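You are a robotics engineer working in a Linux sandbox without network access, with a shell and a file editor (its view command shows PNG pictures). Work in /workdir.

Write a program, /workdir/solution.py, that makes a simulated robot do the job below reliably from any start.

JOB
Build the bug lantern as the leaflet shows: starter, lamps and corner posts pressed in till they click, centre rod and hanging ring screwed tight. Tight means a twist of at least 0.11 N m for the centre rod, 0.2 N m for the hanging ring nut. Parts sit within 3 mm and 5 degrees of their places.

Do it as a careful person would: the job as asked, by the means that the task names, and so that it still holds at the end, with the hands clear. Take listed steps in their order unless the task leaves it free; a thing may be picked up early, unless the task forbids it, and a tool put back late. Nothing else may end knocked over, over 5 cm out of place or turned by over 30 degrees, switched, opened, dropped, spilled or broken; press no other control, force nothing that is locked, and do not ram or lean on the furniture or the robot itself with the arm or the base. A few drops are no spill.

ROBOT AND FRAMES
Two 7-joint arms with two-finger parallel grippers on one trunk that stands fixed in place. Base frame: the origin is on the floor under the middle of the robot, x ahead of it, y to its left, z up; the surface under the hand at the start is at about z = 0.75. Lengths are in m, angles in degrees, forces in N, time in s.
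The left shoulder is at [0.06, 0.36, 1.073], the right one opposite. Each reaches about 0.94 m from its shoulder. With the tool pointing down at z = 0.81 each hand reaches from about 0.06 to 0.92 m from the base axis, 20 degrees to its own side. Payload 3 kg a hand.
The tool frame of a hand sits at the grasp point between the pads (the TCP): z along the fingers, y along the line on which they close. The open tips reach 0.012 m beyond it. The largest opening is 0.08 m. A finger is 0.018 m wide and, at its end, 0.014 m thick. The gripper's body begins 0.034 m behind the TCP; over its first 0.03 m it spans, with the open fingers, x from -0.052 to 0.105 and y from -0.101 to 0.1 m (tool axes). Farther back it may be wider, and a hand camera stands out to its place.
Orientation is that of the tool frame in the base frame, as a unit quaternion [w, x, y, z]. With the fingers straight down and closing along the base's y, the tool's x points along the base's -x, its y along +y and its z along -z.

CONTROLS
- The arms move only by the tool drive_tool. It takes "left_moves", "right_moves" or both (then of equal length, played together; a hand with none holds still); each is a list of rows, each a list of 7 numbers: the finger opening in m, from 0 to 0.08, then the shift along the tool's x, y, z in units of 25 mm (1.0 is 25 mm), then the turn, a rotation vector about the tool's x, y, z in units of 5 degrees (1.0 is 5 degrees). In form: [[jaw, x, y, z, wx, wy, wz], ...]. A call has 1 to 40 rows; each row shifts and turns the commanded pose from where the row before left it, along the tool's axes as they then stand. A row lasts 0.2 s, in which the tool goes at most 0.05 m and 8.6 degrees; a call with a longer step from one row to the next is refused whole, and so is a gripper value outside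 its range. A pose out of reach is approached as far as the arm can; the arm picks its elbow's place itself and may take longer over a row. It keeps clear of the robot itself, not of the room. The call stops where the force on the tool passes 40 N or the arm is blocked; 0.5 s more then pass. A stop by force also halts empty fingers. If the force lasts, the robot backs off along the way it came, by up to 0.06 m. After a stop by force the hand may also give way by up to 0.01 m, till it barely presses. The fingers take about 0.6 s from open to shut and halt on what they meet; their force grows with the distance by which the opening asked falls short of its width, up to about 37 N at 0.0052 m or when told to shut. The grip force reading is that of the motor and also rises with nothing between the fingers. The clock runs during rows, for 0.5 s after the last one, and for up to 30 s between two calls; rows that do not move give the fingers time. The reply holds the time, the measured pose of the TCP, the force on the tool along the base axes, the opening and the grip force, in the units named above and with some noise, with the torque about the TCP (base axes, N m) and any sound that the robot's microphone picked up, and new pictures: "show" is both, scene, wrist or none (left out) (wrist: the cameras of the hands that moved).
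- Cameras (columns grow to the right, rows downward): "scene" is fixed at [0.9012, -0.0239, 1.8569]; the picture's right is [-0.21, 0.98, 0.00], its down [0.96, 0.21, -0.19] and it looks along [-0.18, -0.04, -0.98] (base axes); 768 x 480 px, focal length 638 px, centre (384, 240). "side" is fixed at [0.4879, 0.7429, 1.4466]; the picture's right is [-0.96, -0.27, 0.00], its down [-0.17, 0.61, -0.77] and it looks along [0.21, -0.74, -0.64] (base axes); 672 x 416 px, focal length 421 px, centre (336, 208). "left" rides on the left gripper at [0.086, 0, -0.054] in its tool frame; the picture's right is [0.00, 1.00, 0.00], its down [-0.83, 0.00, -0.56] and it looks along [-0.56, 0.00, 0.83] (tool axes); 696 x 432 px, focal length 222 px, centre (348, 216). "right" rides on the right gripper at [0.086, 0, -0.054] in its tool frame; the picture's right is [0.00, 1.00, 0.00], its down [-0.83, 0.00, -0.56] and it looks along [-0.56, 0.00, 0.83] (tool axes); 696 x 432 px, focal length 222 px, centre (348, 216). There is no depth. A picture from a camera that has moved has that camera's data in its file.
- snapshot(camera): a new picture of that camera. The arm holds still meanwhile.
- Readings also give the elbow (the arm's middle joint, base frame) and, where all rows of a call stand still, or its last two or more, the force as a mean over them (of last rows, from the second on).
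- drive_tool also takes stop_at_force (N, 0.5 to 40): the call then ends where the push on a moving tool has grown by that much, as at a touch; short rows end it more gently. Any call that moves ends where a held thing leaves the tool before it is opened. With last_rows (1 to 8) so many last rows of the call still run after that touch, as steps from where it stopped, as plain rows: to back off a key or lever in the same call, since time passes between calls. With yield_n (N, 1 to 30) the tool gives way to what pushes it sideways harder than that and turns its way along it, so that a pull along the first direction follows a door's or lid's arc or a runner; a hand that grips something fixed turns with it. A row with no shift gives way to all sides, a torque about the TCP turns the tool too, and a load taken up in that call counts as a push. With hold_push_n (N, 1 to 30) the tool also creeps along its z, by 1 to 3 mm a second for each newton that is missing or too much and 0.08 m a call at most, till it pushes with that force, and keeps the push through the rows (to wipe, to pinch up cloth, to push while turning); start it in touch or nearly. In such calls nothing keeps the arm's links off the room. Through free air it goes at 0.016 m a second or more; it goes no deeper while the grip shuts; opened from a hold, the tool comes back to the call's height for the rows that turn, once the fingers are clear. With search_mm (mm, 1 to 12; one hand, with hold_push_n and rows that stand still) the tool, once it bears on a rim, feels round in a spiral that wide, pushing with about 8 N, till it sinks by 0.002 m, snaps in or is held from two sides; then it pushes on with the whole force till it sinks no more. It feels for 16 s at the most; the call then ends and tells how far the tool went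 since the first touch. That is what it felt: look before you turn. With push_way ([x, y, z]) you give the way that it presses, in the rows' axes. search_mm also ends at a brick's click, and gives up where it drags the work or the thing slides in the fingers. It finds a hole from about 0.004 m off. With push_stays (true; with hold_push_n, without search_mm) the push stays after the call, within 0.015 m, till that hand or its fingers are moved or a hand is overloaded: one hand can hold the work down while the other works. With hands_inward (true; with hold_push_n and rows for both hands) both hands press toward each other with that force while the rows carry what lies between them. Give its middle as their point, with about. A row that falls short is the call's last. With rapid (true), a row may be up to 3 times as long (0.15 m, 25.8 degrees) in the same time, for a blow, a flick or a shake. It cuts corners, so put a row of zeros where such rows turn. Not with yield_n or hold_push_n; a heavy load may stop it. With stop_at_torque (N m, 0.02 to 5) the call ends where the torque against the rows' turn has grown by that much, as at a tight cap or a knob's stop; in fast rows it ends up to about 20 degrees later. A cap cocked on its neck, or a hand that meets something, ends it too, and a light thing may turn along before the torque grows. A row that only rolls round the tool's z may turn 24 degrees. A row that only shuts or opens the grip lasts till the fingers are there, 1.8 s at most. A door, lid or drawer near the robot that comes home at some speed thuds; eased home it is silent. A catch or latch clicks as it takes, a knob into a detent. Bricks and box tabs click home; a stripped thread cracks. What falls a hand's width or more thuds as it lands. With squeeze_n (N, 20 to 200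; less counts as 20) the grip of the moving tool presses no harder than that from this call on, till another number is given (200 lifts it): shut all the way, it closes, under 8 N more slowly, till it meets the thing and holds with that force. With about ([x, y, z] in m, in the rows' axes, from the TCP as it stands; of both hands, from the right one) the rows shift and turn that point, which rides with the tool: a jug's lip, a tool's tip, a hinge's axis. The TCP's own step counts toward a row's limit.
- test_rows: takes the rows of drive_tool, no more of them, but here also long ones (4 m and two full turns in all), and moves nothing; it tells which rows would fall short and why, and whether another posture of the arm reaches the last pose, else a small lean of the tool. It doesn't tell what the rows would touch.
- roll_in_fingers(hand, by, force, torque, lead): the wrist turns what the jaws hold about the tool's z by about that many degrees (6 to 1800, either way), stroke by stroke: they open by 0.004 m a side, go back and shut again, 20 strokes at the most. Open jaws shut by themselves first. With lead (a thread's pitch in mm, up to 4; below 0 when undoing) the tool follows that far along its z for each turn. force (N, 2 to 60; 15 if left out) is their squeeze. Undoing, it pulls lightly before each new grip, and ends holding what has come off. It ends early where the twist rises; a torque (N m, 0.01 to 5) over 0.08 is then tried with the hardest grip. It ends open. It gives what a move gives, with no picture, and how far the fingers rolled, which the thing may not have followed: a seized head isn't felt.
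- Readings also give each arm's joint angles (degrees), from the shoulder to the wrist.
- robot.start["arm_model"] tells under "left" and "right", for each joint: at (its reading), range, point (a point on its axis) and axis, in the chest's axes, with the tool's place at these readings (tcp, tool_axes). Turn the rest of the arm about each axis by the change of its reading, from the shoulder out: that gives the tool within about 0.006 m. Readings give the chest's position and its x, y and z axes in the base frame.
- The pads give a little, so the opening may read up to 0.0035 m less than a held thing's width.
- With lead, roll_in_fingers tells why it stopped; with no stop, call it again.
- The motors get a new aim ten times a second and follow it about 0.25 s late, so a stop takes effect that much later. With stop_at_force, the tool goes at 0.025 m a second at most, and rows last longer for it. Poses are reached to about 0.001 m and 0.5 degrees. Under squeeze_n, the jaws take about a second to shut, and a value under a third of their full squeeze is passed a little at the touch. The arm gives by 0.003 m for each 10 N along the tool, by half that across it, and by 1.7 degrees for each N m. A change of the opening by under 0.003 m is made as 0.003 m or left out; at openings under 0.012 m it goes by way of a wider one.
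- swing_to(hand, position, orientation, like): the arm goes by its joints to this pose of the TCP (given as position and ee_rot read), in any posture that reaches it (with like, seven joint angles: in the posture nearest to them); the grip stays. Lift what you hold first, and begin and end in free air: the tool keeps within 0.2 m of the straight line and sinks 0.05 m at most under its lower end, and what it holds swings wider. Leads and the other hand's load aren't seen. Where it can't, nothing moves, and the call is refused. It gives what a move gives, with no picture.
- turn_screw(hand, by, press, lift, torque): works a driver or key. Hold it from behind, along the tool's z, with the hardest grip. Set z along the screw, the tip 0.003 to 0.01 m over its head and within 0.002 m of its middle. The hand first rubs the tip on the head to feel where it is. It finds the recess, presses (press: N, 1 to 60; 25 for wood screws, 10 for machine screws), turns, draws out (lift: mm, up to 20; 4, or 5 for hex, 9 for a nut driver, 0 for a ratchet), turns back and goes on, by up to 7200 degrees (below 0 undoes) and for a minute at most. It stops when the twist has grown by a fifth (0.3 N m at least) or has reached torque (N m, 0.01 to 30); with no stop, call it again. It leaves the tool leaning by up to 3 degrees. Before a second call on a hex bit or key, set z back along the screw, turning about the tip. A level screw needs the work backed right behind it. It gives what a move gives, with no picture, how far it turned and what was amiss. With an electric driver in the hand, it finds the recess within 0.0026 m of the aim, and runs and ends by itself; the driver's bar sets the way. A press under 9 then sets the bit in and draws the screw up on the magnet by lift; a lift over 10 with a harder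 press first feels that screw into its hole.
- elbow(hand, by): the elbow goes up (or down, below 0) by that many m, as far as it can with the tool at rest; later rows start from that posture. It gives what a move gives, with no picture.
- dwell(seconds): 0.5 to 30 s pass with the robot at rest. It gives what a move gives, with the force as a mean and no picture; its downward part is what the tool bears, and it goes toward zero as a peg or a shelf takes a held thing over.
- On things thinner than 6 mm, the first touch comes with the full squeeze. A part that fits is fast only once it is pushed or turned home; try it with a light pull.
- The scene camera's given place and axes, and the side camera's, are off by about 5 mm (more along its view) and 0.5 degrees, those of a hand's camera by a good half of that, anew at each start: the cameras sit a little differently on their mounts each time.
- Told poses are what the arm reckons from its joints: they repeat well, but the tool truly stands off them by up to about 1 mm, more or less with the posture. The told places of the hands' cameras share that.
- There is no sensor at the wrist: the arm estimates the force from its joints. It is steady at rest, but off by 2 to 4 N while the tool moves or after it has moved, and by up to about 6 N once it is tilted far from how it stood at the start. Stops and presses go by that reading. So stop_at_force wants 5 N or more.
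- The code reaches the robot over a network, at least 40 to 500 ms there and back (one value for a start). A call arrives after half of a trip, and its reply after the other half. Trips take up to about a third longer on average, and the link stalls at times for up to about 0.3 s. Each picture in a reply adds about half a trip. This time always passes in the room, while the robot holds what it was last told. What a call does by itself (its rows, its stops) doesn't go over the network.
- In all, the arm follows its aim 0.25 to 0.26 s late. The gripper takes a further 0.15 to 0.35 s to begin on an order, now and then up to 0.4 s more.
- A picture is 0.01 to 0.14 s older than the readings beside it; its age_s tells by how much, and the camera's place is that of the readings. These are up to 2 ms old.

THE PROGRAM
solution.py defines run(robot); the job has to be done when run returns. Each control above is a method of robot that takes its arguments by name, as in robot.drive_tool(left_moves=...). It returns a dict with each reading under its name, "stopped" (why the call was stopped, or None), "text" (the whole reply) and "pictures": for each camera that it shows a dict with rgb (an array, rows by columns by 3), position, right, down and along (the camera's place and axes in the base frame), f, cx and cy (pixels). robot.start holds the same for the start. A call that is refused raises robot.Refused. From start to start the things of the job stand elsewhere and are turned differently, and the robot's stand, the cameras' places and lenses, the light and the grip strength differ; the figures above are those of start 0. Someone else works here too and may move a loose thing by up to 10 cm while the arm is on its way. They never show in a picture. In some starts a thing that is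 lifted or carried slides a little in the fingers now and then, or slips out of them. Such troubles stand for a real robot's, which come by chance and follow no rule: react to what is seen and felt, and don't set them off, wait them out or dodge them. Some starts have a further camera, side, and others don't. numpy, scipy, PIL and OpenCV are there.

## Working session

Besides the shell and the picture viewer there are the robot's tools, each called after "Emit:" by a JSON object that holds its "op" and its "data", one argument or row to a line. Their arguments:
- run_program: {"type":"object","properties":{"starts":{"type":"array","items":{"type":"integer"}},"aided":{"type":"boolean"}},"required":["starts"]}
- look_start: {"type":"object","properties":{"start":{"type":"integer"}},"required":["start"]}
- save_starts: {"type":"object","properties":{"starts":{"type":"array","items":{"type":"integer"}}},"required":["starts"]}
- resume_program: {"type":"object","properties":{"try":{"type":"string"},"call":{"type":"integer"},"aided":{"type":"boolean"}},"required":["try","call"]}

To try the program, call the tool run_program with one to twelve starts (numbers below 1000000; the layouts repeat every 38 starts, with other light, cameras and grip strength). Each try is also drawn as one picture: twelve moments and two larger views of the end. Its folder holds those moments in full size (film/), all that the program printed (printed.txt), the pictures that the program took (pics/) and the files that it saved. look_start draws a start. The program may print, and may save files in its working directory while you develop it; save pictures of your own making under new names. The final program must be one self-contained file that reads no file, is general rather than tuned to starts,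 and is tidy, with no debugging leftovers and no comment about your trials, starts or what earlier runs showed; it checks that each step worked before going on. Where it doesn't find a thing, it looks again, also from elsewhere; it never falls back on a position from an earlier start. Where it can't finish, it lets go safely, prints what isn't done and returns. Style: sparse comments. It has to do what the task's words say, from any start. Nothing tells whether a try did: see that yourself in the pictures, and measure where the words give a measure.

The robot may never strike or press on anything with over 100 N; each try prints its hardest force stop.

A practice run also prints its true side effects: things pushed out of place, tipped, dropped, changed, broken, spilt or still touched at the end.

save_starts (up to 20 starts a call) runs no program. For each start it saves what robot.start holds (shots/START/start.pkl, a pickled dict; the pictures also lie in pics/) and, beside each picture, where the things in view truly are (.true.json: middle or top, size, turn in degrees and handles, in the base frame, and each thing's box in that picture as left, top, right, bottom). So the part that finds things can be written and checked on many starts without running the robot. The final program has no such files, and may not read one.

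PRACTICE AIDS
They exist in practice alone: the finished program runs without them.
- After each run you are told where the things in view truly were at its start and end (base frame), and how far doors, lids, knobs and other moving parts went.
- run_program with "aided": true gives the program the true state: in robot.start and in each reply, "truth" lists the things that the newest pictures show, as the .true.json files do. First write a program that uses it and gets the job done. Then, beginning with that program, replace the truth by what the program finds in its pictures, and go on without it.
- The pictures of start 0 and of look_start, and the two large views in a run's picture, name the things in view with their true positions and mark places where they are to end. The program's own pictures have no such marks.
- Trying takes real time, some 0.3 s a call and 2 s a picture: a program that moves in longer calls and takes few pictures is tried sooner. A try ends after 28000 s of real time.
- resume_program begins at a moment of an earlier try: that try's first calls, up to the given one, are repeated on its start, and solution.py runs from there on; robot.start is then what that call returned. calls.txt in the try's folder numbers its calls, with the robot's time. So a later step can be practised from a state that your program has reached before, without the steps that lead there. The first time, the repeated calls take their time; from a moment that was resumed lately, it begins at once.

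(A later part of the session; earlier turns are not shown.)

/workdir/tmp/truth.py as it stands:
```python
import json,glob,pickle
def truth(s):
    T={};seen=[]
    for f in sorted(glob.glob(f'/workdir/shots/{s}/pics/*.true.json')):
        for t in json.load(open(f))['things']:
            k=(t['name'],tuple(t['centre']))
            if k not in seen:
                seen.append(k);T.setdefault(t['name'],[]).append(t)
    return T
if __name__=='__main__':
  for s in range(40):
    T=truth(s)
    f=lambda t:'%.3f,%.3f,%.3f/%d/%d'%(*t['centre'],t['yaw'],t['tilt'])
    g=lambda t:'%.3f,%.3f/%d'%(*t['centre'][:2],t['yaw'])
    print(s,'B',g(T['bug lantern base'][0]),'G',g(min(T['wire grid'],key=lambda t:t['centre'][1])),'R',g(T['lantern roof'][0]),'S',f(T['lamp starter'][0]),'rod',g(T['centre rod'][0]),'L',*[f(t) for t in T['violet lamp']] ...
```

```bash
cd /workdir; sed -n 150,165p src/e_plan.py; cat src/f_job.py
```

```text
        _, first, back = np.unique(keys, axis=0, return_index=True, return_inverse=True)
        poses, gaps = tools[upright[first]], gaps[upright[first]]
        joints, miss = hand.arm.solve(poses)
        end, balls = joints[:, 6] - hand.side * stroke, hand.arm.knuckles(joints)
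        links = np.minimum(cKDTree(points).query(balls, distance_upper_bound=LINK + 30)[0], balls[..., 2] - TABLE).min(1) - LINK
        margin = np.minimum(joints - hand.arm.low, hand.arm.high - joints)
        found = np.maximum(0, [15, 15, 15, 22, 15, 15, 15] - margin).sum(1) / 7 + abs(joints[:, 6] - hand.joints[6]) / 500
        found += np.maximum(0, -hand.side * poses[:, 1, 3] - 120) / 20
        found[(miss > 1) | (links < 0) | (end < hand.arm.low[6]) | (end > hand.arm.high[6])] = np.inf
        near = points[np.linalg.norm(points[:, :2] - poses[:, :2, 3].mean(0), axis=1) < 330]
        for i in np.flatnonzero(found < np.inf):
            fingers, body = headroom(poses[i], gaps[i])
            free = 0.0 if fingers < 1 or self.has_failed(hand, poses[i]) else min(body, 12.0)
            for height in (0, 14, 40):
                free = room(near, above(poses[i], height), gaps[i], free) if free > 0.5 else free
            found[i] += 6 / (free + 0.5) + 12 / (links[i] + 4) if free > 0.5 else np.inf


# ---------------------------------------------------------------- the job

STEPS = {'centre rod': 1, 'starter': 1, 'lamp': 2, 'wire grid': 2, 'corner post': 4, 'guard panel': 4, 'roof': 1,
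         'hanging ring': 1}
AREA, TRAY_AREA, LEAFLET_AREA = (560, 1000, -600, 640), (620, 860, -500, 600), (880, 1150, -300, 400)
LOOKOUTS = ((650, 280), (800, 330), (730, 90))

# How far a part may have slid in the fingers, along and round the tool's axes: hardly, a little, a lot.
SLIDES = ([1.2, 0.4, 1.2, 0.6, 1.2, 0.6], [4, 0.7, 6, 1, 7, 1], [6, 2, 8, 6, 14, 8])


def around(pose):
    x, y = pose[:2, 3]
    return x - 150, x + 150, y - 150, y + 150


class Job(Planner):
    def __init__(self, robot):
        names = ['base', 'rack', 'tray', 'leaflet'] + [name for name, count in STEPS.items() for _ in range(count)]
        super().__init__([Hand(robot, 'left'), Hand(robot, 'right')], [Thing(KINDS[name]) for name in names])
        self.robot, self.wholes, self.shaken, self.middle = robot, {}, False, 0.0
        for name, slots in {**RACK_SLOTS, 'centre rod': [ROD_SLOT]}.items():
            for part, slot in zip(self.all(name), slots):
                part.holder, part.place = self.rack if name in RACK_SLOTS else self.tray, slot

    def all(self, name):
        return [part for part in self.parts if part.kind.name == name]

    # ------------------------------------------------------------ seeing

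    def whole(self, thing):
        """The thing's kind, with whatever stands in it as part of its shape."""
        contents = [(part.kind.shape, part.place) for part in self.parts if part.holder is thing]
        key = [place.tobytes() for _, place in contents]
        if contents and self.wholes.get(thing, (None,))[0] != key:
            self.wholes[thing] = key, replace(thing.kind, shape=joined([(thing.kind.shape, UP)] + contents))
        return self.wholes[thing][1] if contents else thing.kind

    def look(self, hand):
        view = hand.look()
        view.blockers += self.other(hand).bodies()
        log_view(self, hand, view)  # dev
        return view

    def refit(self, thing, views):
        """Corrects the pose of a resting thing from the pictures. Returns how well it shows there."""
        pose, credit = track(self.whole(thing), thing.pose, views, self.bodies(thing))
        log_fit(self, thing, pose, credit)  # dev
        if credit > CREDIT:
            thing.put(pose)
        return credit

    def showing(self, part, views):
        """How well a part shows in its seat or slot."""
        credit = max(settle(part.kind, part.pose, [view], self.bodies(part), 1.2, 1.2, 0.8)[1] for view in views)
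        note('  showing', part.kind.name, '%.2f' % credit, versus(part.kind, part.pose))  # dev
        return credit

    def seek(self, thing, views, region=AREA, least=CREDIT, tries=3):
        """Searches the pictures for a thing that shows better than `least`. Returns whether it was found."""
        kind, others = self.whole(thing), self.bodies(thing)
        rivals = [self.rack, self.tray] if thing in (self.rack, self.tray) else self.all(kind.name)
        taken, best = [t.pose for t in rivals if t is not thing and t.known], (None, least)
        for _ in range(tries):
            pose, credit = search(kind, views, region, others, taken)
            if pose is not None and thing is self.base:
                pose, credit = max((settle(kind, pose @ S, views, others, 1) for S in HALVES), key=lambda f: f[1])
            log_fit(self, thing, pose, credit, 'seek')  # dev
            best = (pose, credit) if credit > best[1] else best
            if best[1] > GOOD + 0.05:
                break
        if best[0] is not None:
            thing.put(self.grounded(thing, best[0]))
            self.refit(thing, views)
        return best[0] is not None

    def look_from(self, hand, x, y, height=240, way=-X):
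        shoulder = hand.arm.points[0][:2]
        reach = np.array([x, y]) - shoulder
        hand.jaw = hand.jaw if hand.part else 80
        self.travel(hand, pointing([*(shoulder + reach * min(1, 725 / np.linalg.norm(reach))), TABLE + height], way, 0))
        return self.look(hand)

    def look_round(self, offset=0.0):
        views = []
        for hand in self.hands:
            if not hand.part:
                views += [self.look_from(hand, x + offset, self.middle + hand.side * (y + offset)) for x, y in LOOKOUTS]
                self.park(hand)
        return views

    def survey(self):
        first = [View(self.robot.start['pictures'][hand.name], hand.camera, hand.gap) for hand in self.hands]
        for view in first:
            calibrate([view])
        if self.seek(self.base, first, tries=1):
            self.middle = self.base.pose[1, 3]
        views = self.look_round() + first
        if not self.seek(self.base, views):
            self.require(self.base)
        for hand in self.hands:
            calibrate([view for view in views if view.source is hand.camera], self.base.pose)
        self.refit(self.base, views)
        log_mounts(self)  # dev
        roof, = self.all('roof')
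        self.seek(roof, views)
        for thing in (self.rack, self.tray):
            if not self.seek(thing, views, TRAY_AREA):
                self.require(thing)
        self.middle = (self.rack.pose[1, 3] + self.tray.pose[1, 3]) / 2
        self.seek(self.leaflet, views, LEAFLET_AREA)
        loose = [roof] + self.all('lamp') + self.all('starter') + self.all('hanging ring')
        for part in [part for part in loose if not self.seek(part, views)]:
            self.find(part)

    def tune(self, hand):
        """Calibrates the hand's camera on the base, seen from all round."""
        x, y = self.base.pose[:2, 3]
        views = [self.look_from(hand, x, y, height, way) for way, height in ((-X, 190), (Y, 120), (X, 190), (-Y, 120))
                 if hand.arm.solve(pointing([x, y, TABLE + height], way, 0)[None])[1][0] < 1]
        self.confirm(self.base, views[-1:])
        calibrate(views, self.base.pose)
        log_mounts(self)  # dev
        self.park(hand)

    def look_about(self, hand, thing):
        x, y = thing.pose[:2, 3]
        return [self.look_from(hand, x + dx, y + dy) for dx, dy in ((-40, -70), (30, 70))]

    def find(self, thing, least=CREDIT):
        """Looks for a thing round its last place, and then all over the table. Returns whether it was found."""
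        if thing.known:
            hand = min(self.hands, key=lambda h: (bool(h.part), h.side * (self.middle - thing.pose[1, 3])))
            if self.seek(thing, self.look_about(hand, thing), around(thing.pose), max(least, GOOD - 0.1)):
                return True
        return any(self.seek(thing, self.look_round(offset), AREA, least) for offset in (-30, 30))

    def require(self, thing):
        if not self.find(thing):
            thing.place = None if thing in self.parts else thing.place
            raise Missing(f'the {thing.kind.name} is nowhere to be seen')

    def look_again(self, part):
        """Finds a part afresh. One that stood in a slot or seat is taken to be there unless it shows elsewhere."""
        self.require(part.holder or part)
        if part.holder:
            x, y = part.pose[:2, 3]
            if self.showing(part, [self.look_from(self.hands[int(y < self.middle)], x, y, 270)]) < GOOD:
                self.find(part, GOOD)

    def confirm(self, thing, views):
        """Makes sure that a thing is still where it was seen, and finds it if it is not."""
        outer = thing.holder or thing
        before, credit = outer.pose, self.refit(outer, views)
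        if credit < GOOD or (thing is not outer and self.showing(thing, views) < GOOD):
            if not self.seek(outer, views, around(before), max(CREDIT, credit + 0.05), 1) and credit < CREDIT:
                self.require(outer)
                raise Setback(f'the {outer.kind.name} was not where it had been')
        if not alike(outer.kind, before, outer.pose, 15, 15):
            raise Setback(f'the {outer.kind.name} had moved')

    def sight(self, hand, views):
        """Measures how the part lies in the fingers."""
        part, best = hand.part, (0.15, hand.part.pose, 0)
        shape, others = part.kind.shape, self.bodies(part)
        for k, sigma in enumerate(SLIDES):
            if k < 2 or best[0] < 0.45:
                pose, quality, _ = fit(shape, hand.pose @ hand.taken, views, others, sigma, hand.pose)
                log_sight(self, hand, k, pose, quality)  # dev
                best = max(best, (quality - 0.05 * k, pose, k), key=lambda f: f[0])
        part.put(best[1], hand)
        hand.taken = part.place if best[2] else hand.taken
        hand.grip = replace(hand.grip, tool=inv(part.place))

    def register(self, view, thing):
        """Corrects the view's own pose so that it shows the thing where the other hand's camera saw it."""
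        seen, credit = settle(self.whole(thing), thing.pose, [view], self.bodies(thing), 1.5, 0.5)
        note('  watcher', untwist(inv(thing.pose) @ seen), round(credit, 2))  # dev
        if credit > CREDIT:
            view.tool = thing.pose @ inv(seen) @ view.tool

    def measure(self, hand, watcher, holder):
        """Measures the held part and its future holder against each other."""
        own, *side = (self.look(h) for h in (hand, watcher) if h)
        if hand.part.kind.shape is ROOF:  # it hides the lantern from its own hand's camera
            self.sight(hand, [own])
            for view in side:
                self.register(view, hand.part)
                self.confirm(holder, [view])
        else:
            self.confirm(holder, [own])
            for view in side:
                self.register(view, holder)
            self.sight(hand, [own] + side)

    # ------------------------------------------------------------ moving

    def travel(self, hand, goal):
        path = self.route(hand, goal)
        if path is None:
            self.park(self.other(hand))
            path = self.route(hand, goal)
        if path is None:
            self.failed.append((hand, goal))
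            raise Setback(f'the {hand.name} hand has no free way')
        hand.move(*path, still=2)
        if apart(hand.pose, goal)[0] > 6:
            hand.swing(goal)

    def park(self, hand):
        path = self.route(hand, pointing([500, self.middle / 2 + hand.side * 500, TABLE + 290], -X, 0), 0.0)
        if path:
            hand.move(*path)

    def watcher(self, worker, goals):
        """Brings the other hand's camera to where it sees the lantern from the side. Returns that hand, or None."""
        hand, centre = self.other(worker), self.base.pose[:3, 3]
        ways = [apply(turn(Z, -hand.side * angle), -X) for angle in (60, 85, 35, 110)]
        stands = [pointing(centre + r * way + 200 * Z, way, 30) for r in (230, 290) for way in ways]
        work, sightline = worker.arm.solve(np.array(goals), worker.joints)[0], unit(goals[0][:2, 0])

        def drawback(stand):
            offset = (stand[:3, 3] - centre)[:2]
            return abs(unit(offset) @ sightline) + np.linalg.norm(offset) / 200 + 0.3 * (apart(stand, hand.pose)[0] > 25)

        for stand in sorted(stands, key=drawback):
            joints, miss = hand.arm.solve(stand[None])
            if miss[0] < 1 and self.arm_room(worker, goals, work, (stand, joints[0])) > 35:
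                if apart(stand, hand.pose)[0] < 25:
                    return hand
                path = self.route(hand, stand)
                if path:
                    hand.jaw = 80
                    hand.move(*path, still=2)
                    return hand
        self.park(hand)
        return None

    # ------------------------------------------------------------ taking

    def hover(self, hand, part, grip):
        over = above(grip.at(part.pose), HOVER)
        hand.jaw = 80 if room(skin_of(self.bodies()), over, 80) > 8 else grip.opening
        self.travel(hand, over)
        return self.look(hand)

    def approach(self, hand, part, grip):
        log_pick(self, hand, part, grip)  # dev
        views = [self.hover(hand, part, grip)]
        if part.holder is None and track(self.whole(part), part.pose, views, self.bodies(part))[1] < GOOD + 0.05:
            views = self.look_about(hand, part) + [self.hover(hand, part, grip)]
        self.confirm(part, views)

    def seize(self, hand, part, grip):
        goal, name = grip.at(part.pose), part.kind.name
        if not self.ranked(hand, [grip], part):
            raise Setback(f'the {name} lies otherwise than it seemed to')
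        self.failed.append((hand, goal))
        if hand.falls_short([above(goal, 45), goal]):
            raise Setback(f'the {name} is out of reach')
        hand.open(grip.opening)
        hand.move(above(goal, 45))
        if hand.lower(goal, 0, 2.5, 8) < 2.5:
            hand.open(0)
        if hand.jaw or not max(1.2, grip.spot.width - 4) < hand.gap < grip.spot.width + 4 + abs(grip.skew) / 3:
            note('bad grip', hand.jaw, hand.gap)  # dev
            hand.open(grip.opening)
            hand.lift(HOVER)
            self.look_again(part)
            raise Setback(f'the jaws missed the {name}')
        self.failed.pop()
        error = twist(untwist(inv(hand.pose) @ goal) * [1, 0, 1, 0, 1, 0])
        hand.source, hand.taken = part.pose, error @ inv(grip.tool)
        hand.part, hand.grip = part, Grip(inv(hand.taken), grip.spot, 0.0)
        part.place, part.holder = hand.taken, hand

    def drag(self, hand, part, grip):
        goal = grip.at(part.pose)
        hand.open(grip.opening)
        hand.move(above(goal, 20))
        hand.lower(goal, 12, 0)
        stages, start = dragged(goal, grip.drag), hand.pose
        hand.move(*[T @ start for T in stages], stride=5, hold_push_n=8, push_way=(-start[2, :3]).tolist())
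        part.put(stages[-1] @ part.pose)
        hand.move(shift(-30 * unit(hand.pose[:2, 2]), 70) @ hand.pose)
        note('DRAGGED', np.round(grip.drag), versus(part.kind, part.pose))  # dev
        self.require(part)

    def let_go(self, hand, holder=None):
        hand.part.put(hand.part.pose, holder)
        hand.part = None
        hand.open(hand.grip.release)

    def lay_down(self, hand):
        """Moves the held part to a resting place from which it is easier to take."""
        part = hand.part
        hand.lift(30)
        self.sight(hand, [self.look(hand)])
        pose = self.laying(hand)
        if pose is None:
            raise Setback(f'there is no place to lay the {part.kind.name}')
        goal = pose @ hand.grip.tool
        note('LAY', part.kind.name, brief(pose))  # dev
        self.travel(hand, above(goal, 25))
        self.sight(hand, [self.look(hand)])
        goal = pose @ hand.grip.tool
        hand.move(above(goal, 12))
        hand.lower(goal, 0, 3)
        self.let_go(hand)
        part.put(self.grounded(part, pose, 100, 30))
        hand.open(hand.grip.opening)
        hand.lift(60)
        self.require(part)

    # ------------------------------------------------------------ fitting

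    def line_up(self, hand, watcher, placing):
        """Brings the held part just over its seat. Returns the tool's pose for letting go."""
        part = hand.part
        for _ in range(3):
            self.measure(hand, watcher, placing.holder)
            goal = above(placing.holder.pose @ placing.seat, placing.early) @ inv(part.place)
            if not self.placings(hand, part, [hand.grip], placing.holder, [placing.seat])[0]:
                raise Setback(f'the {part.kind.name} has shifted in the fingers')
            sideways, angle = np.linalg.norm((goal - hand.pose)[:2, 3]), apart(goal, hand.pose)[1]
            note('  line up', (goal - hand.pose)[:3, 3], round(angle, 1))  # dev
            over = above(goal, part.kind.depth + 8 - placing.early)
            hand.move(over, still=2)
            if max(apart(over, hand.pose)) > 3:
                self.failed.append((hand, goal))
                raise Setback(f'the seat of the {part.kind.name} is out of reach')
            if sideways < 2.5 and angle < 2:
                break
        return goal

    @staticmethod
    def enter(hand, goal, placing, fastening):
        """Lowers the held part into its seat and makes it fast there. Returns whether that worked."""
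        part, clicks, idle = hand.part, hand.clicks, hand.force
        beyond, slack = 0 if placing.early else 3, 5 if fastening == 'press' else min(2.7, 0.55 * part.kind.depth)
        short = hand.lower(goal, beyond, slack)
        note('  lowered', round(short, 1))  # dev
        if short > slack and hand.clicks == clicks:
            hand.feel()
            short = hand.lower(above(hand.pose, (goal - hand.pose)[2, 3]), beyond, slack)
            note('  felt', round(short, 1), (hand.pose - goal)[:2, 3])  # dev
        if short > slack:
            return False
        if fastening == 'press':
            hand.press(clicks, idle)
            note('  pressed', hand.clicks - clicks)  # dev
            return hand.clicks > clicks or hand.tug()
        if fastening == 'screw':
            hand.move(*[spun(above(hand.pose, -1), part.pose[:3, 3], Z, -a) for a in np.linspace(0, FIRST_TURN, 13)])
        return True

    def insert(self, hand, placing):
        part, kind, holder = hand.part, hand.part.kind, placing.holder
        fastening = kind.fastening if holder is self.base else 'loose'
        end = placing.seat @ turn(Z, -FIRST_TURN * (fastening == 'screw'))
        goals = [holder.pose @ seat @ inv(part.place) for seat in (placing.seat, end)]
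        log_placing(self, hand, placing)  # dev
        self.travel(hand, above(goals[0], kind.depth + 20))
        watcher = self.watcher(hand, goals) if holder is self.base else None
        for attempt in range(3):
            goal = self.line_up(hand, watcher, placing)
            if self.enter(hand, goal, placing, fastening):
                break
            hand.lift(max(8, (goal - hand.pose)[2, 3] + kind.depth + 8))
        else:
            self.failed.append((hand, goal))
            raise Setback(f'the {kind.name} does not go in')
        self.let_go(hand, holder)
        part.place, part.turned, part.twists = end, FIRST_TURN, ()
        hand.lift(45)
        if self.showing(part, [self.look(h) for h in (hand, watcher) if h]) < CREDIT:
            self.look_again(part)
        part.done = part.holder is self.base and fastening != 'screw'
        note('DONE' if part.holder is self.base else 'BACK', kind.name)  # dev

    def centre_on(self, hand, part):
        """Looks at the lantern from the opposite side as well, so that the camera's errors cancel out."""
        first = self.base.pose
        hand.roll(STROKE)
        self.confirm(part, [self.look(hand)])
        hand.roll(-STROKE)
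        note('  two sides', (first - self.base.pose)[:3, 3])  # dev
        self.base.put(shift((first - self.base.pose)[:3, 3] / 2) @ self.base.pose)

    def run_down(self, hand, part):
        """Turns the held part stroke by stroke until it is nearly home."""
        while True:
            angle = min(STROKE, FREE_RUN - part.turned)
            part.turned += angle
            hand.roll(angle)
            if part.turned >= FREE_RUN:
                return
            part.put(part.pose, self.base)
            hand.open(16 if part.kind.shape is ROD else 44)
            hand.drive([np.r_[0, 0, PITCH * STROKE / 360, 0, 0, 0]])
            hand.roll(-STROKE)
            hand.open(0)
            part.put(part.pose, hand)

    @staticmethod
    def snug(hand, part, span):
        """Turns the held part on in small steps. The twist is what the torque drops by as the jaws open."""
        for _ in range(int(span / NUDGE)):
            hand.open(0)
            part.turned += NUDGE
            hand.move(spun(hand.pose, hand.pose[:3, 3], Z, -NUDGE), still=2)
            held = hand.torque[2]
            hand.open(hand.grip.release)
            part.twists += (held - hand.torque[2],)
            note('  TWIST', part.turned, round(part.twists[-1], 2), dev_turns())  # dev
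            if part.tight:
                part.done = True
                return

    def tighten(self, part):
        """Screws a started part on. The rod's tip is too thin for the last turn, so that is done at its hub."""
        running, (top, hub, _) = part.turned < FREE_RUN, part.kind.spots
        if running:
            spot, leans, span = top, [0], STROKE
        elif part.kind.shape is ROD:
            spot, leans, span = hub, [45, -45, 52, -52], 3 * NUDGE
        else:
            spot, leans, span = top, [0], 6 * NUDGE
        hand, grip = self.wrench(part, spot, leans, span)
        self.park(self.other(hand))
        self.approach(hand, part, grip)
        if running:
            self.centre_on(hand, part)
        self.seize(hand, part, grip)
        try:
            if running:
                self.run_down(hand, part)
            else:
                self.snug(hand, part, span)
        finally:
            self.let_go(hand, self.base)
            part.place = above(part.kind.seats[0], -min(THREAD, PITCH * part.turned / 360)) @ turn(Z, yaw_of(part.place))
            hand.lift(45)

    def draw_in_base(self):
        """Slides the base to the near end of the gap between the trays, where both hands reach all of it."""
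        middle = (self.rack.pose[:3, 3] + self.tray.pose[:3, 3]) / 2
        pose = self.base.pose
        goal = shift(middle[0] - 55, middle[1], pose[2, 3]) @ turn(Z, 90 * round(yaw_of(pose) / 90))
        if np.linalg.norm((goal - pose)[:2, 3]) < 20:
            return
        ways = [(hand, g) for hand in self.hands for g in self.picks(hand, self.base)]
        hand, grip = min(ways, key=lambda way: way[1].cost)
        self.approach(hand, self.base, grip)
        self.seize(hand, self.base, grip)
        end = goal @ inv(self.base.place)
        try:
            hand.move(shift((hand.pose - end)[0, 3], 0, 0) @ end, end, stride=12)
        finally:
            self.let_go(hand)
            self.base.put(self.grounded(self.base, self.base.pose))
            hand.lift(60)
        self.confirm(self.base, [self.look(hand)])

    def put_away(self, hand, holders):
        for holder in holders:
            placing, = self.placings(hand, hand.part, [hand.grip], holder)
            if placing:
                return self.insert(hand, placing)
        self.lay_down(hand)

    def advance(self, name):
        """Takes the next step toward fitting the parts of this name."""
        parts = [part for part in self.all(name) if not part.done]
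        for hand in self.hands:
            if hand.part:
                return self.put_away(hand, [self.base, self.rack])
        if parts[0].holder is self.base:
            return self.tighten(parts[0])
        if not any(part.known for part in parts):
            self.require(parts[0])
        part, hand, grip = self.choose_pick([part for part in parts if part.known])
        self.approach(hand, part, grip)
        (self.drag if grip.drag else self.seize)(hand, part, grip)

    def take_stock(self):
        """After a setback: looks for what has left the fingers."""
        for hand in self.hands:
            hand.drive([], 2)
            part = hand.part
            if part and hand.gap < 1.2:
                part.put(part.pose)
                hand.part = None
                hand.open(30)
                self.require(part)

    def persist(self, step, done=lambda: True, setbacks=14):
        for _ in range(40):
            try:
                if self.shaken:
                    self.take_stock()
                    self.shaken = False
                step()
                if done():
                    return
            except (Setback, self.robot.Refused) as setback:
                note(f'SETBACK: {setback}')  # dev
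                self.shaken, setbacks = True, setbacks - (4 if isinstance(setback, Missing) else 1)
                if setbacks <= 0:
                    raise
        raise Setback('a step does not come to an end')

    def build(self):
        self.persist(self.survey, setbacks=6)
        self.persist(self.draw_in_base)
        for hand in self.hands:
            self.persist(lambda: self.tune(hand))
        for name, count in STEPS.items():
            for left in reversed(range(count)):
                self.persist(lambda: self.advance(name), lambda: sum(not part.done for part in self.all(name)) <= left)

    def withdraw(self):
        for hand in self.hands:
            with contextlib.suppress(Setback, self.robot.Refused):
                if hand.part:
                    self.put_away(hand, [self.rack])
            with contextlib.suppress(Setback, self.robot.Refused):
                if hand.part:
                    hand.lower(above(hand.pose, TABLE + 15 - hand.pose[2, 3]), 0, 3)
                    self.let_go(hand)
                self.park(hand)


def run(robot):
    job = Job(robot)
    try:
        job.build()
    except (Setback, robot.Refused) as setback:
        undone = [part.kind.name for part in job.parts if not part.done]
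        print(f'Stopped: {setback}. Not fitted: {", ".join(undone)}.')
    job.withdraw()
```

```bash
cd /workdir; cat src/z_dev.py; cat tmp/lg.sh tmp/lf.sh tmp/build.sh; cat tmp/rv.py; ls runs/012_start78
```

```text
# ================================================================ development hooks
import pickle, time, traceback, sys, os
np.set_printoptions(precision=1, suppress=True, linewidth=220)
LOG, DUMP, W0, SPY, CAP = None, None, time.time(), None, 3300
TRUE_NAMES = {'base': 'bug lantern base', 'roof': 'lantern roof', 'starter': 'lamp starter', 'lamp': 'violet lamp'}


def note(*a):
    print('%5.0f %5.0f %4.0f' % (time.time() - W0, SPY.t if SPY else 0, time.process_time()), *a, file=LOG, flush=True)


def brief(T):
    return '%s z%s yaw %.1f' % (T[:3, 3], (T[:3, 2] * 100).round().astype(int), yaw_of(T))


def versus(kind, pose):
    if pose is None or not SPY:
        return ''
    mid = apply(pose, kind.shape.middle)
    ts = [t for t in SPY.truth or [] if t['name'] == TRUE_NAMES.get(kind.name, kind.name)]
    if not ts:
        return ''
    t = min(ts, key=lambda t: np.linalg.norm(1000 * np.array(t['centre']) - mid))
    return 'ERR %s tilt %.1f/%s yaw %.1f/%s' % (mid - 1000 * np.array(t['centre']), angle_between(pose[:3, 2], Z), t['tilt'], yaw_of(pose), t['yaw'])


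def log_view(job, hand, view):
    if DUMP:
        pic = dict(SPY.picture)
        pic['rgb'] = cv2.imencode('.png', pic['rgb'])[1].tobytes()
        state = [(t.kind.name, t.pose if t.known else None, getattr(t.holder, 'name', None) or (t.holder.kind.name if t.holder else None)) for t in job.things]
        pickle.dump(dict(pic=pic, hand=hand.name, gap=hand.gap, mount=hand.camera.mount, wood=hand.camera.wood, state=state, truth=SPY.truth, t=SPY.t,
                         other=(job.other(hand).pose, job.other(hand).gap)), DUMP)
        DUMP.flush()
    SPY.views += 1
    note('  view', SPY.views - 1, hand.name)


def log_fit(job, thing, pose, credit, tag='refit'):
    note(' ', tag, thing.kind.name, '%.2f' % credit, '' if pose is None else brief(pose), versus(thing.kind, pose))


def log_mounts(job):
    for h in job.hands:
        note('mount', h.name, untwist(inv(MOUNT) @ h.camera.mount).round(2).tolist())


def log_sight(job, hand, k, T, q):
    note('  sight%d %.2f' % (k, q), untwist(inv(hand.pose) @ T @ inv(hand.taken)), versus(hand.part.kind, T))


def grip_text(g):
    return 'spot(%g,%g,w%g) at %s along %s x %s skew %g drag %s cost %.1f' % (g.spot.x, g.spot.z, g.spot.width, g.tool[:3, 3], (100 * g.tool[:3, 2]).round(), (100 * g.tool[:3, 0]).round(), g.skew, g.drag and np.round(g.drag), g.cost)


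def log_pick(job, hand, part, grip):
    T = grip.at(part.pose)
    note('PICK', part.kind.name, hand.name, grip_text(grip), 'lean %.0f' % angle_between(T[:3, 2], -Z), hand.arm.solve(T[None])[0][0].round())


def log_placing(job, hand, p):
    T = above(p.holder.pose @ p.seat, p.early) @ inv(hand.part.place)
    note('PLACE', hand.part.kind.name, hand.name, p.seat[:3, 3], 'early', p.early, 'cost %.1f' % p.cost, 'lean %.0f' % angle_between(T[:3, 2], -Z),
         'room %.1f' % room(skin_of(job.bodies(hand.part)), T, hand.grip.release), hand.arm.solve(T[None])[0][0].round())


def dev_turns():
    return [(t['name'][-4:], t['yaw'], round(1000 * t['centre'][2])) for t in SPY.truth or [] if t['name'] in ('bug lantern base', 'centre rod') or 'ring' in t['name']]


class Spy:
    def __init__(s, robot):
        s.robot, s.start, s.Refused, s.t, s.truth, s.views, s.n = robot, robot.start, robot.Refused, 0, robot.start.get('truth'), 0, 0
        s.all_truth, s.tcps = {}, [np.zeros(3)]
        s.learn()

    def learn(s, r=None):
        tcps = [1000 * np.array(r[h + '_position']) for h in ('left', 'right')] if r and 'left_position' in r else s.tcps
        s.tcps = tcps
        for t in s.truth or []:
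            c, old = 1000 * np.array(t['centre']), s.all_truth.setdefault(t['name'], [])
            if not any(np.linalg.norm(c - o) < 8 for o in old):
                if old and min(np.linalg.norm(c - p) for p in tcps) > 125:
                    note('JUMP', t['name'], c, t['yaw'], t['tilt'], 'nearest before', min(old, key=lambda o: np.linalg.norm(c - o)))
                old.append(c)

    def __getattr__(s, name):
        def call(**k):
            s.n += 1
            try:
                r = getattr(s.robot, name)(**k)
            except s.Refused as e:
                note('    REFUSED', name, e)
                raise
            s.truth, s.t = r.get('truth', s.truth), r.get('time_s', s.t)
            s.learn(r)
            if s.t > CAP:
                raise TimeoutError
            if name == 'snapshot':
                s.picture = r['pictures'][k['camera']]
            elif name == 'test_rows':
                note('    #%d test' % s.n, r['text'][:200])
            else:
                h = k.get('hand') or ('left' if 'left_moves' in k else 'right')
                opts = {a: b for a, b in k.items() if not a.endswith('moves') and a not in ('hand', 'position', 'orientation', 'like')}
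                extra = {a: b for a, b in r.items() if a in ('heard', 'fingers rolled', 'strokes', 'stops so far', h + '_mean force') or (name == 'roll_in_fingers' and not a.startswith(('left', 'right', 'chest', 'tr', 'te', 'pi', 'ti')))}
                note('    #%d' % s.n, h[0], name[:5], len(k.get(h + '_moves', [])), opts or '', 1000 * np.array(r[h + '_position']), 'q', np.array(r[h + '_joint angles']).round().astype(int),
                     'F', r[h + '_wrist_force'], 'T', r[h + '_torque'], 'gap %.1f/%.0f' % (1000 * r[h + '_finger_gap'], r[h + '_grasp_force']), (r['stopped'] or '')[:130], extra or '')
            return r
        return call


def dev_run(robot, only=None, files=True):
    global LOG, DUMP, SPY
    if files:
        LOG, DUMP = open('log.txt', 'w'), open('views.pkl', 'wb')
    SPY = Spy(robot)
    job = Job(SPY)
    persist, advance = job.persist, job.advance

    def skipping(step, done=lambda: True, setbacks=14):
        try:
            persist(step, done, setbacks)
        except StopIteration:
            pass

    def filtered(name):
        if only and not only(job, name):
            raise StopIteration
        advance(name)
    job.persist, job.advance = skipping, filtered
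    try:
        try:
            job.build()
        except (Setback, robot.Refused) as e:
            note('GAVE UP', e)
        job.withdraw()
        note('FINISHED', [p.kind.name for p in job.parts if not p.done])
    except Exception:
        note('CRASH', traceback.format_exc())
    return job


def run(robot):
    dev_run(robot)
#!/bin/bash
# condensed log
grep -v '^ *[0-9]* *[0-9]* *[0-9]*     #' $1/log.txt | grep -v '  view ' | grep -v 'watcher \[\|refit rack' | awk '/ sight /{n++; if(n%2==0) next} {print}' | sed -E 's/^ *[0-9]+ +([0-9]+) +[0-9]+/\1/; s/ +/ /g; s/z\[ ?-?[01] -?[01] 100\]//' | cut -c1-${2:-150}
#!/bin/bash
# full log between sim times $2 and $3
awk -v a=$2 -v b=$3 '$2>=a && $2<=b' $1/log.txt | sed -E "s/^ *[0-9]+ +([0-9]+) +[0-9]+/\1/; s/ +/ /g; s/z\[ ?-?[01] -?[01] 100\]//; s/\{'(left|right)_mean force': [^}]*\}//; s/stop_at_//" | { if [ -z "$5" ]; then sed -E 's/ q \[[^]]*\]//'; else cat; fi; } | cut -c1-${4:-170}
#!/bin/bash
cd /workdir
if [ "$1" = final ]; then cat src/[a-f]_*.py | grep -v '# dev$' > solution.py; else cat src/[a-f]_*.py src/z_dev.py $1 > solution.py; fi
python3 -m py_compile solution.py && wc -l solution.py
exec(open('/workdir/tmp/dev.py').read())
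import os
TRUE_NAMES = {'base': 'bug lantern base', 'roof': 'lantern roof', 'starter': 'lamp starter', 'lamp': 'violet lamp'}
class Run:
    def __init__(s, name):
        s.f = open(f'/workdir/runs/{name}/views.pkl', 'rb'); s.rec = []; s.name = name
        while True:
            try: s.rec.append(pickle.load(s.f))
            except Exception: break
        s.cams = {h: Camera() for h in ('left', 'right')}
        for r in s.rec: s.cams[r['hand']].mount, s.cams[r['hand']].wood = r['mount'], r['wood']
    def __len__(s): return len(s.rec)
    def view(s, i):
        r = s.rec[i]; p = dict(r['pic']); p['rgb'] = cv2.imdecode(np.frombuffer(p['rgb'], np.uint8), 1)
        v = View(p, s.cams[r['hand']], r['gap']); v.rgb = p['rgb']; v.rec = r; v.i = i
        v.blockers += [(BODY, r['other'][0])] + finger_bodies(*r['other'])
        return v
    def state(s, i): return s.rec[i]['state']
    def bodies(s, i, skip=()): return [(KINDS[n].shape, T) for k, (n, T, h) in enumerate(s.state(i)) if T is not None and k not in skip]
    def held(s, i):
        return next(((k, n, T) for k, (n, T, h) in enumerate(s.state(i)) if h in ('left', 'right')), None)
    def truth(s, i, name, near=None):
        ts = [t for t in s.rec[i]['truth'] or [] if t['name'] == TRUE_NAMES.get(name, name)]
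        if not ts: return None
        return ts[0] if near is None else min(ts, key=lambda t: np.linalg.norm(1000*np.array(t['centre']) - near))
def raw(v, size=(696, 432)): return (255*(v.rgb[:, :, ::-1]/255.)**0.75).astype(np.uint8)
calls.txt
film
film.png
log.txt
pics
printed.txt
solution.py
views.pkl
```

```bash
cd /workdir; cat tmp/dev.py; tmp/lg.sh runs/012_start78 140 | grep -v '^0 JUMP' | awk '$1>=120' | grep -v 'seek\|mount' | head -120
```

```text
import sys,pickle,glob,time
for _f in sorted(glob.glob('/workdir/src/[a-f]_*.py')): exec(compile(open(_f).read(),_f,'exec'))
np.set_printoptions(precision=2,suppress=True,linewidth=200)
class Eye:
    def __init__(s,t=(0,0,0),r=(0,0,0)): s.mount=MOUNT@twist(np.r_[t,r]);s.wood=None
def load(f,eyes=None):
    V=[]
    eyes=eyes or {'left':Eye(),'right':Eye()}
    for p in pickle.load(open(f'/workdir/runs/{f}/views.pkl','rb')):
        v=View(p,eyes.get(p['h']) or Eye(),1000*p['gap'] if 'gap' in p else None);v.rgb=p['rgb'];v.raw=p;V.append(v)
    return V
def E3(): return {'left':Eye([1.09,-0.14,5.56],[-0.015,0.305,-0.06]),'right':Eye([1.63,5.13,2.2],[-0.16,0.316,0.095])}
def overlay(v,bodies,others=[],size=700,pad=12,focus=None,blocked=True,gamma=0.65):
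    P=[]
    for i,(s,T) in enumerate(bodies):
        e,st,w=outline(v,s,T,[b for j,b in enumerate(bodies) if j!=i]+others+(v.blockers if blocked else []),3000)
        if len(e): P.append(np.c_[v.project(apply(T,e[:,0])),w])
    P=np.vstack(P) if P else np.array([[348,216,1.]])
    Q=P[:,:2] if focus is None else v.project(focus)
    c=(Q.min(0)+Q.max(0))/2;r=(Q.max(0)-Q.min(0)).max()/2+pad;k=size/2/r
    M=np.array([[k,0,size/2-k*c[0]],[0,k,size/2-k*c[1]]])
    im=cv2.warpAffine(v.rgb[:,:,::-1],M,(size,size),flags=cv2.INTER_CUBIC);im=(255*(im/255.)**gamma).astype(np.uint8)
    for x,y,w in P:
        q=M@[x,y,1];cv2.circle(im,(int(q[0]*8),int(q[1]*8)),9,(0,0,255) if w>0.9 else (255,0,255) if w>0.5 else (255,255,0),-1,cv2.LINE_AA,3)
    return im
def sheet(ims,cols=2,f='/workdir/tmp/a.jpg'):
    ims=list(ims)
    while len(ims)%cols: ims.append(ims[0]*0)
    cv2.imwrite(f,np.vstack([np.hstack(ims[i:i+cols]) for i in range(0,len(ims),cols)]),[1,90])
def at(x,y,z,yaw=0): return shift(x,y,z)@turn(Z,yaw)
import truth as tr
SH={'bug lantern base':BASE,'guard panel':PANEL,'wire grid':GRID,'lantern roof':ROOF,'corner post':POST,'violet lamp':LAMP,'lamp starter':STARTER,'centre rod':ROD}
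def true_pose(t):
    h=t['size'][2]*500;T=at(*np.array(t['centre'])*1000,t['yaw'])
    return T@turn(Y,t['tilt'])@shift(0,0,-h)
def true_world(s):
    Tr=tr.truth(s);W={k:[true_pose(t) for t in v] for k,v in Tr.items()}
    g=min(W['wire grid'],key=lambda T:T[1,3]);p=max(W['corner post'],key=lambda T:T[1,3]);W['rack']=[g@inv(RACK_SLOTS['wire grid'][0])];W['tray']=[W['centre rod'][0]@inv(ROD_SLOT)]
    return W
SH.update(rack=RACK,tray=TRAY)
def start_views(s,cal=True):
    d=pickle.load(open(f'/workdir/shots/{s}/start.pkl','rb'));V={}
    for h,p in d['pictures'].items():
        v=V[h]=View(p,Eye(),80 if h in('left','right') else None);v.rgb=p['rgb']
        if v.gap and cal:
            T,q,H=fit(PAIR80,v.tool,[v],[],[3,3,3,.1,.1,.1],about=v.camera,blocked=False);v.source.mount=inv(T)@v.camera
    return d,V
PAIR80=finger_pair(80)
137 refit base 1.11 [652. 44.9 749.3]  yaw -90.0 ERR [ 1. 0.8 -1.7] tilt 0.1/0 yaw -90.0/-90.0
143 PICK centre rod right spot(0,134,w5) at [ -0. 0. 134.] along [ -0. 0. -100.] x [-87. -50. 0.] skew 0 drag None cost 4.6 lean 0 [ 6. 46. 
148 refit tray 0.99 [ 703.6 -241.6 750.2]  yaw 0.0 
148 showing centre rod 1.24 ERR [ 1.5 -0.4 0.3] tilt 0.1/0 yaw 0.0/0.0
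154 PLACE centre rod right [ 0. 0. 36.] early 0 cost 3.6 lean 0 room 12.0 [ 34. 39. 0. 84. 0. 57. -56.]
156 JUMP centre rod [ 697. -283. 763.] -96.0 88 nearest before [ 797. -286. 834.]
156 SETBACK: the right hand stopped in row 4 (right hand): the held thing left the tool; the commanded pose is now the measured one
165 refit centre rod 0.66 [ 723.7 -395.4 760.7] z[-100 2 2] yaw 179.2 ERR [ -53.2 -111.2 -0.4] tilt 88.6/88 yaw 179.2/-96.0
165 PICK centre rod right spot(0,70,w14) at [-4.6 0. 70.1] along [100. -0. -0.] x [ 0. -0. 100.] skew -18 drag None cost 60.2 lean 1 [ -4. 3
186 refit centre rod 0.57 [ 723.6 -395.8 760.6] z[-100 2 2] yaw 179.0 ERR [ -53.4 -111.3 -0.4] tilt 88.6/88 yaw 179.0/-96.0
186 refit centre rod 0.67 [ 821.7 -398.5 760.7] z[ -3 100 2] yaw 91.9 ERR [122. -35.6 -0.3] tilt 88.6/88 yaw 91.9/-96.0
186 SETBACK: the centre rod had moved
193 PICK centre rod right spot(0,70,w14) at [-11.6 -0. 70.3] along [ 71. 0. -71.] x [-71. -0. -71.] skew 18 drag None cost 18.6 lean 44 [ 24
214 refit centre rod 0.65 [ 822.7 -396.4 760.6] z[ -4 100 2] yaw 92.0 ERR [122.9 -33.5 -0.4] tilt 88.6/88 yaw 92.0/-96.0
214 refit centre rod 0.68 [ 820.3 -347.8 761.2] z[ 2 100 2] yaw 88.8 ERR [124.9 15.2 0.1] tilt 88.6/88 yaw 88.8/-96.0
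214 SETBACK: the centre rod had moved
222 PICK centre rod right spot(0,102,w18.4) at [ -6.6 0. 102.2] along [ 87. -0. -50.] x [-50. 0. -87.] skew 0 drag None cost 17.2 lean 29 [ 
238 refit centre rod 0.62 [ 820.4 -348.2 761.4] z[ 2 100 2] yaw 89.1 ERR [124.7 14.8 0.3] tilt 88.6/88 yaw 89.1/-96.0
238 refit centre rod 0.66 [ 821.3 -249.5 761.3] z[ 0 -100 2] yaw -90.1 ERR [124.1 -46.4 0.3] tilt 88.6/88 yaw -90.1/-96.0
238 SETBACK: the centre rod had moved
246 PICK centre rod right spot(0,134,w5) at [-10. -0. 134.2] along [ 71. 0. -71.] x [-71. -0. -71.] skew 0 drag None cost 11.5 lean 44 [-19.
268 refit centre rod 0.65 [ 821.4 -249.8 761.4] z[ -1 -100 2] yaw -90.3 ERR [124. -46.8 0.3] tilt 88.6/88 yaw -90.3/-96.0
268 refit centre rod 0.62 [ 748.7 -395.9 760.9] z[-100 2 2] yaw 179.1 ERR [ -28.2 -111.5 -0.1] tilt 88.6/88 yaw 179.1/-96.0
268 SETBACK: the centre rod had moved
275 PICK centre rod right spot(0,102,w18.4) at [-10.6 0. 102.3] along [ 87. -0. -50.] x [50. -0. 87.] skew 0 drag None cost 15.9 lean 29 [ -
290 refit centre rod 0.54 [ 749.4 -396.2 760.8] z[-100 2 3] yaw 178.9 ERR [ -27.6 -111.5 -0.2] tilt 88.6/88 yaw 178.9/-96.0
290 refit centre rod 0.55 [ 823.8 -397.9 760.9] z[-100 -2 2] yaw -178.7 ERR [ 46.8 -116.7 -0.1] tilt 88.6/88 yaw -178.7/-96.0
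290 SETBACK: the centre rod had moved
298 PICK centre rod right spot(0,134,w5) at [ -9.8 0. 134.2] along [ 87. -0. -50.] x [50. -0. 87.] skew 0 drag None cost 13.9 lean 29 [-10. 
309 refit centre rod 0.58 [ 823.5 -398.1 760.9] z[-100 -1 2] yaw -179.5 ERR [ 46.5 -115.7 -0.1] tilt 88.6/88 yaw -179.5/-96.0
309 refit centre rod 0.58 [ 824.5 -397.9 761.1] z[-100 -1 2] yaw -179.5 ERR [ 47.6 -115.6 0. ] tilt 88.6/88 yaw -179.5/-96.0
321 PLACE centre rod right [ 0. 0. 36.] early 0 cost 7.6 lean 60 room 12.0 [ 84. 47. -57. 106. -88. 6. -41.]
323 JUMP centre rod [ 699. -268. 763.] 94.0 89 nearest before [ 697. -283. 763.]
323 SETBACK: the right hand stopped in row 5 (right hand): the held thing left the tool; the commanded pose is now the measured one
331 refit centre rod 0.75 [ 819.5 -374. 761.1] z[ 1 100 2] yaw 89.5 ERR [121.2 -26. 0. ] tilt 88.6/89 yaw 89.5/94.0
331 PICK centre rod right spot(0,70,w14) at [-11.6 0. 70.3] along [ 71. -0. -71.] x [-71. 0. -71.] skew 18 drag None cost 16.9 lean 44 [ 25.
361 refit centre rod 0.70 [ 818.9 -374.5 761.1] z[ 1 100 2] yaw 89.5 ERR [120.6 -26.5 0.1] tilt 88.6/89 yaw 89.5/94.0
372 JUMP lantern roof [ 670. -165. 772.] -1.0 0 nearest before [ 678. -172. 772.]
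372 JUMP lamp starter [ 605. -358. 771.] 1.0 0 nearest before [ 612. -365. 771.]
372 bad grip 0 0.0
383 refit centre rod 0.76 [ 808.8 -403.6 761.1] z[ 5 100 2] yaw 87.1 ERR [120.9 -54.7 0. ] tilt 88.6/88 yaw 87.1/92.0
383 SETBACK: the jaws missed the centre rod
395 PICK centre rod right spot(0,70,w14) at [-11.6 0. 70.3] along [ 80. -0. -60.] x [-60. 0. -80.] skew 30 drag None cost 28.5 lean 36 [ 22.
417 refit centre rod 0.70 [ 808.3 -404.8 761.1] z[ 4 100 2] yaw 87.4 ERR [119.9 -55.9 0.1] tilt 88.6/88 yaw 87.4/92.0
417 SETBACK: the centre rod lies otherwise than it seemed to
424 PICK centre rod right spot(0,12,w-8) at [-23.7 0. 13.5] along [ 69. -0. -72.] x [-72. 0. -69.] skew 0 drag [-35. -61. 49.] cost 66.3 lea
439 refit centre rod 0.85 [ 812.8 -406. 761.1] z[ 1 100 2] yaw 89.2 ERR [121.9 -57. 0.1] tilt 88.6/88 yaw 89.2/92.0
448 JUMP lantern roof [ 692. -202. 772.] -11.0 0 nearest before [ 678. -172. 772.]
448 JUMP lamp starter [ 594. -380. 771.] -9.0 0 nearest before [ 612. -365. 771.]
448 JUMP centre rod [ 696. -307. 763.] 82.0 89 nearest before [ 697. -283. 763.]
450 DRAGGED [-35. -61. 49.] ERR [ 32.5 -101. 0.1] tilt 88.6/88 yaw 138.4/82.0
459 refit centre rod 0.86 [ 630.3 -291. 761. ] z[ 97 -25 2] yaw -14.6 ERR [12.7 -2.3 -0. ] tilt 88.6/88 yaw -14.6/82.0
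459 PICK centre rod right spot(0,70,w14) at [-11.6 0. 70.3] along [ 80. -0. -60.] x [-60. 0. -80.] skew 0 drag None cost 12.7 lean 36 [-0. 6
480 refit centre rod 0.73 [ 629.5 -293.7 760.9] z[ 98 -21 2] yaw -12.4 ERR [12.6 -1.8 -0.1] tilt 88.6/88 yaw -12.4/82.0
480 refit centre rod 0.69 [ 579.1 -297.6 760.9] z[19 98 2] yaw 78.9 ERR [-100.7 89.9 -0.2] tilt 88.6/88 yaw 78.9/82.0
480 SETBACK: the centre rod had moved
488 PICK centre rod right spot(0,78,w8) at [-26.2 -0.8 78.2] along [72. 61. 34.] x [-70. 61. 37.] skew 0 drag [-61. -18. -27.] cost 64.3 lea
525 refit centre rod 0.74 [ 579.4 -298.4 760.9] z[18 98 2] yaw 79.4 ERR [-100.9 89.2 -0.2] tilt 88.6/88 yaw 79.4/82.0
525 refit centre rod 0.74 [ 578.3 -303.9 760.9] z[18 98 2] yaw 79.5 ERR [-101.9 83.7 -0.1] tilt 88.6/88 yaw 79.5/82.0
537 JUMP lamp starter [ 579. -388. 771.] -9.0 0 nearest before [ 594. -380. 771.]
537 JUMP centre rod [ 678. -322. 763.] 79.0 88 nearest before [ 696. -307. 763.]
538 DRAGGED [-61. -18. -27.] ERR [-144.5 78.3 -0.1] tilt 88.6/88 yaw 52.5/79.0
545 refit centre rod 0.76 [ 554.8 -425.5 756.9] z[ 98 -18 2] yaw -10.5 ERR [ -44.5 -118.2 -4.1] tilt 88.6/88 yaw -10.5/79.0
545 PICK centre rod right spot(0,134,w5) at [ -6.1 0. 134.1] along [ 80. -0. -60.] x [-60. 0. -80.] skew 0 drag None cost 9.2 lean 36 [-9. 6
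570 refit centre rod 0.61 [ 555.5 -425.3 756.8] z[ 98 -19 2] yaw -11.0 ERR [ -44. -118.6 -4.2] tilt 88.6/88 yaw -11.0/79.0
570 refit centre rod 0.70 [ 696.3 -450.3 756.9] z[-99 16 2] yaw 171.0 ERR [ -60.7 -115.8 -4.2] tilt 88.6/88 yaw 171.0/79.0
570 SETBACK: the centre rod had moved
579 PICK centre rod right spot(0,70,w14) at [-11.6 0. 70.3] along [ 80. -0. -60.] x [-60. 0. -80.] skew -30 drag None cost 26.6 lean 36 [ 42
604 refit centre rod 0.65 [ 695.5 -450.6 756.8] z[-99 16 2] yaw 170.9 ERR [ -61.4 -115.9 -4.3] tilt 88.6/88 yaw 170.9/79.0
604 refit centre rod 0.69 [ 773.6 -466.7 761. ] z[19 98 2] yaw 79.1 ERR [110.6 -66.1 -0.1] tilt 88.6/88 yaw 79.1/79.0
604 SETBACK: the centre rod had moved
612 PICK centre rod right spot(0,70,w14) at [-11.6 -0. 70.3] along [ 71. 0. -71.] x [-71. -0. -71.] skew 0 drag None cost 13.7 lean 44 [ 16.
629 refit centre rod 0.66 [ 773.4 -467. 761. ] z[20 98 2] yaw 78.5 ERR [111.3 -66.6 -0.1] tilt 88.6/88 yaw 78.5/79.0
629 refit centre rod 0.69 [ 781.8 -434.2 761. ] z[16 99 2] yaw 80.7 ERR [116.7 -33.3 -0. ] tilt 88.6/88 yaw 80.7/79.0
629 SETBACK: the centre rod had moved
638 PICK centre rod right spot(0,70,w14) at [-11.6 0. 70.3] along [ 80. -0. -60.] x [-60. 0. -80.] skew 0 drag None cost 16.9 lean 36 [ 15. 
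653 refit centre rod 0.62 [ 782.1 -433.8 761. ] z[16 99 2] yaw 80.9 ERR [116.7 -32.8 -0.1] tilt 88.6/88 yaw 80.9/79.0
653 refit centre rod 0.63 [ 776. -458.7 761. ] z[20 98 2] yaw 78.3 ERR [114.3 -58.4 -0. ] tilt 88.6/88 yaw 78.3/79.0
653 SETBACK: the centre rod had moved
653 GAVE UP the centre rod had moved
665 FINISHED ['centre rod', 'starter', 'lamp', 'lamp', 'wire grid', 'wire grid', 'corner post', 'corner post', 'corner post', 'corner post',
```

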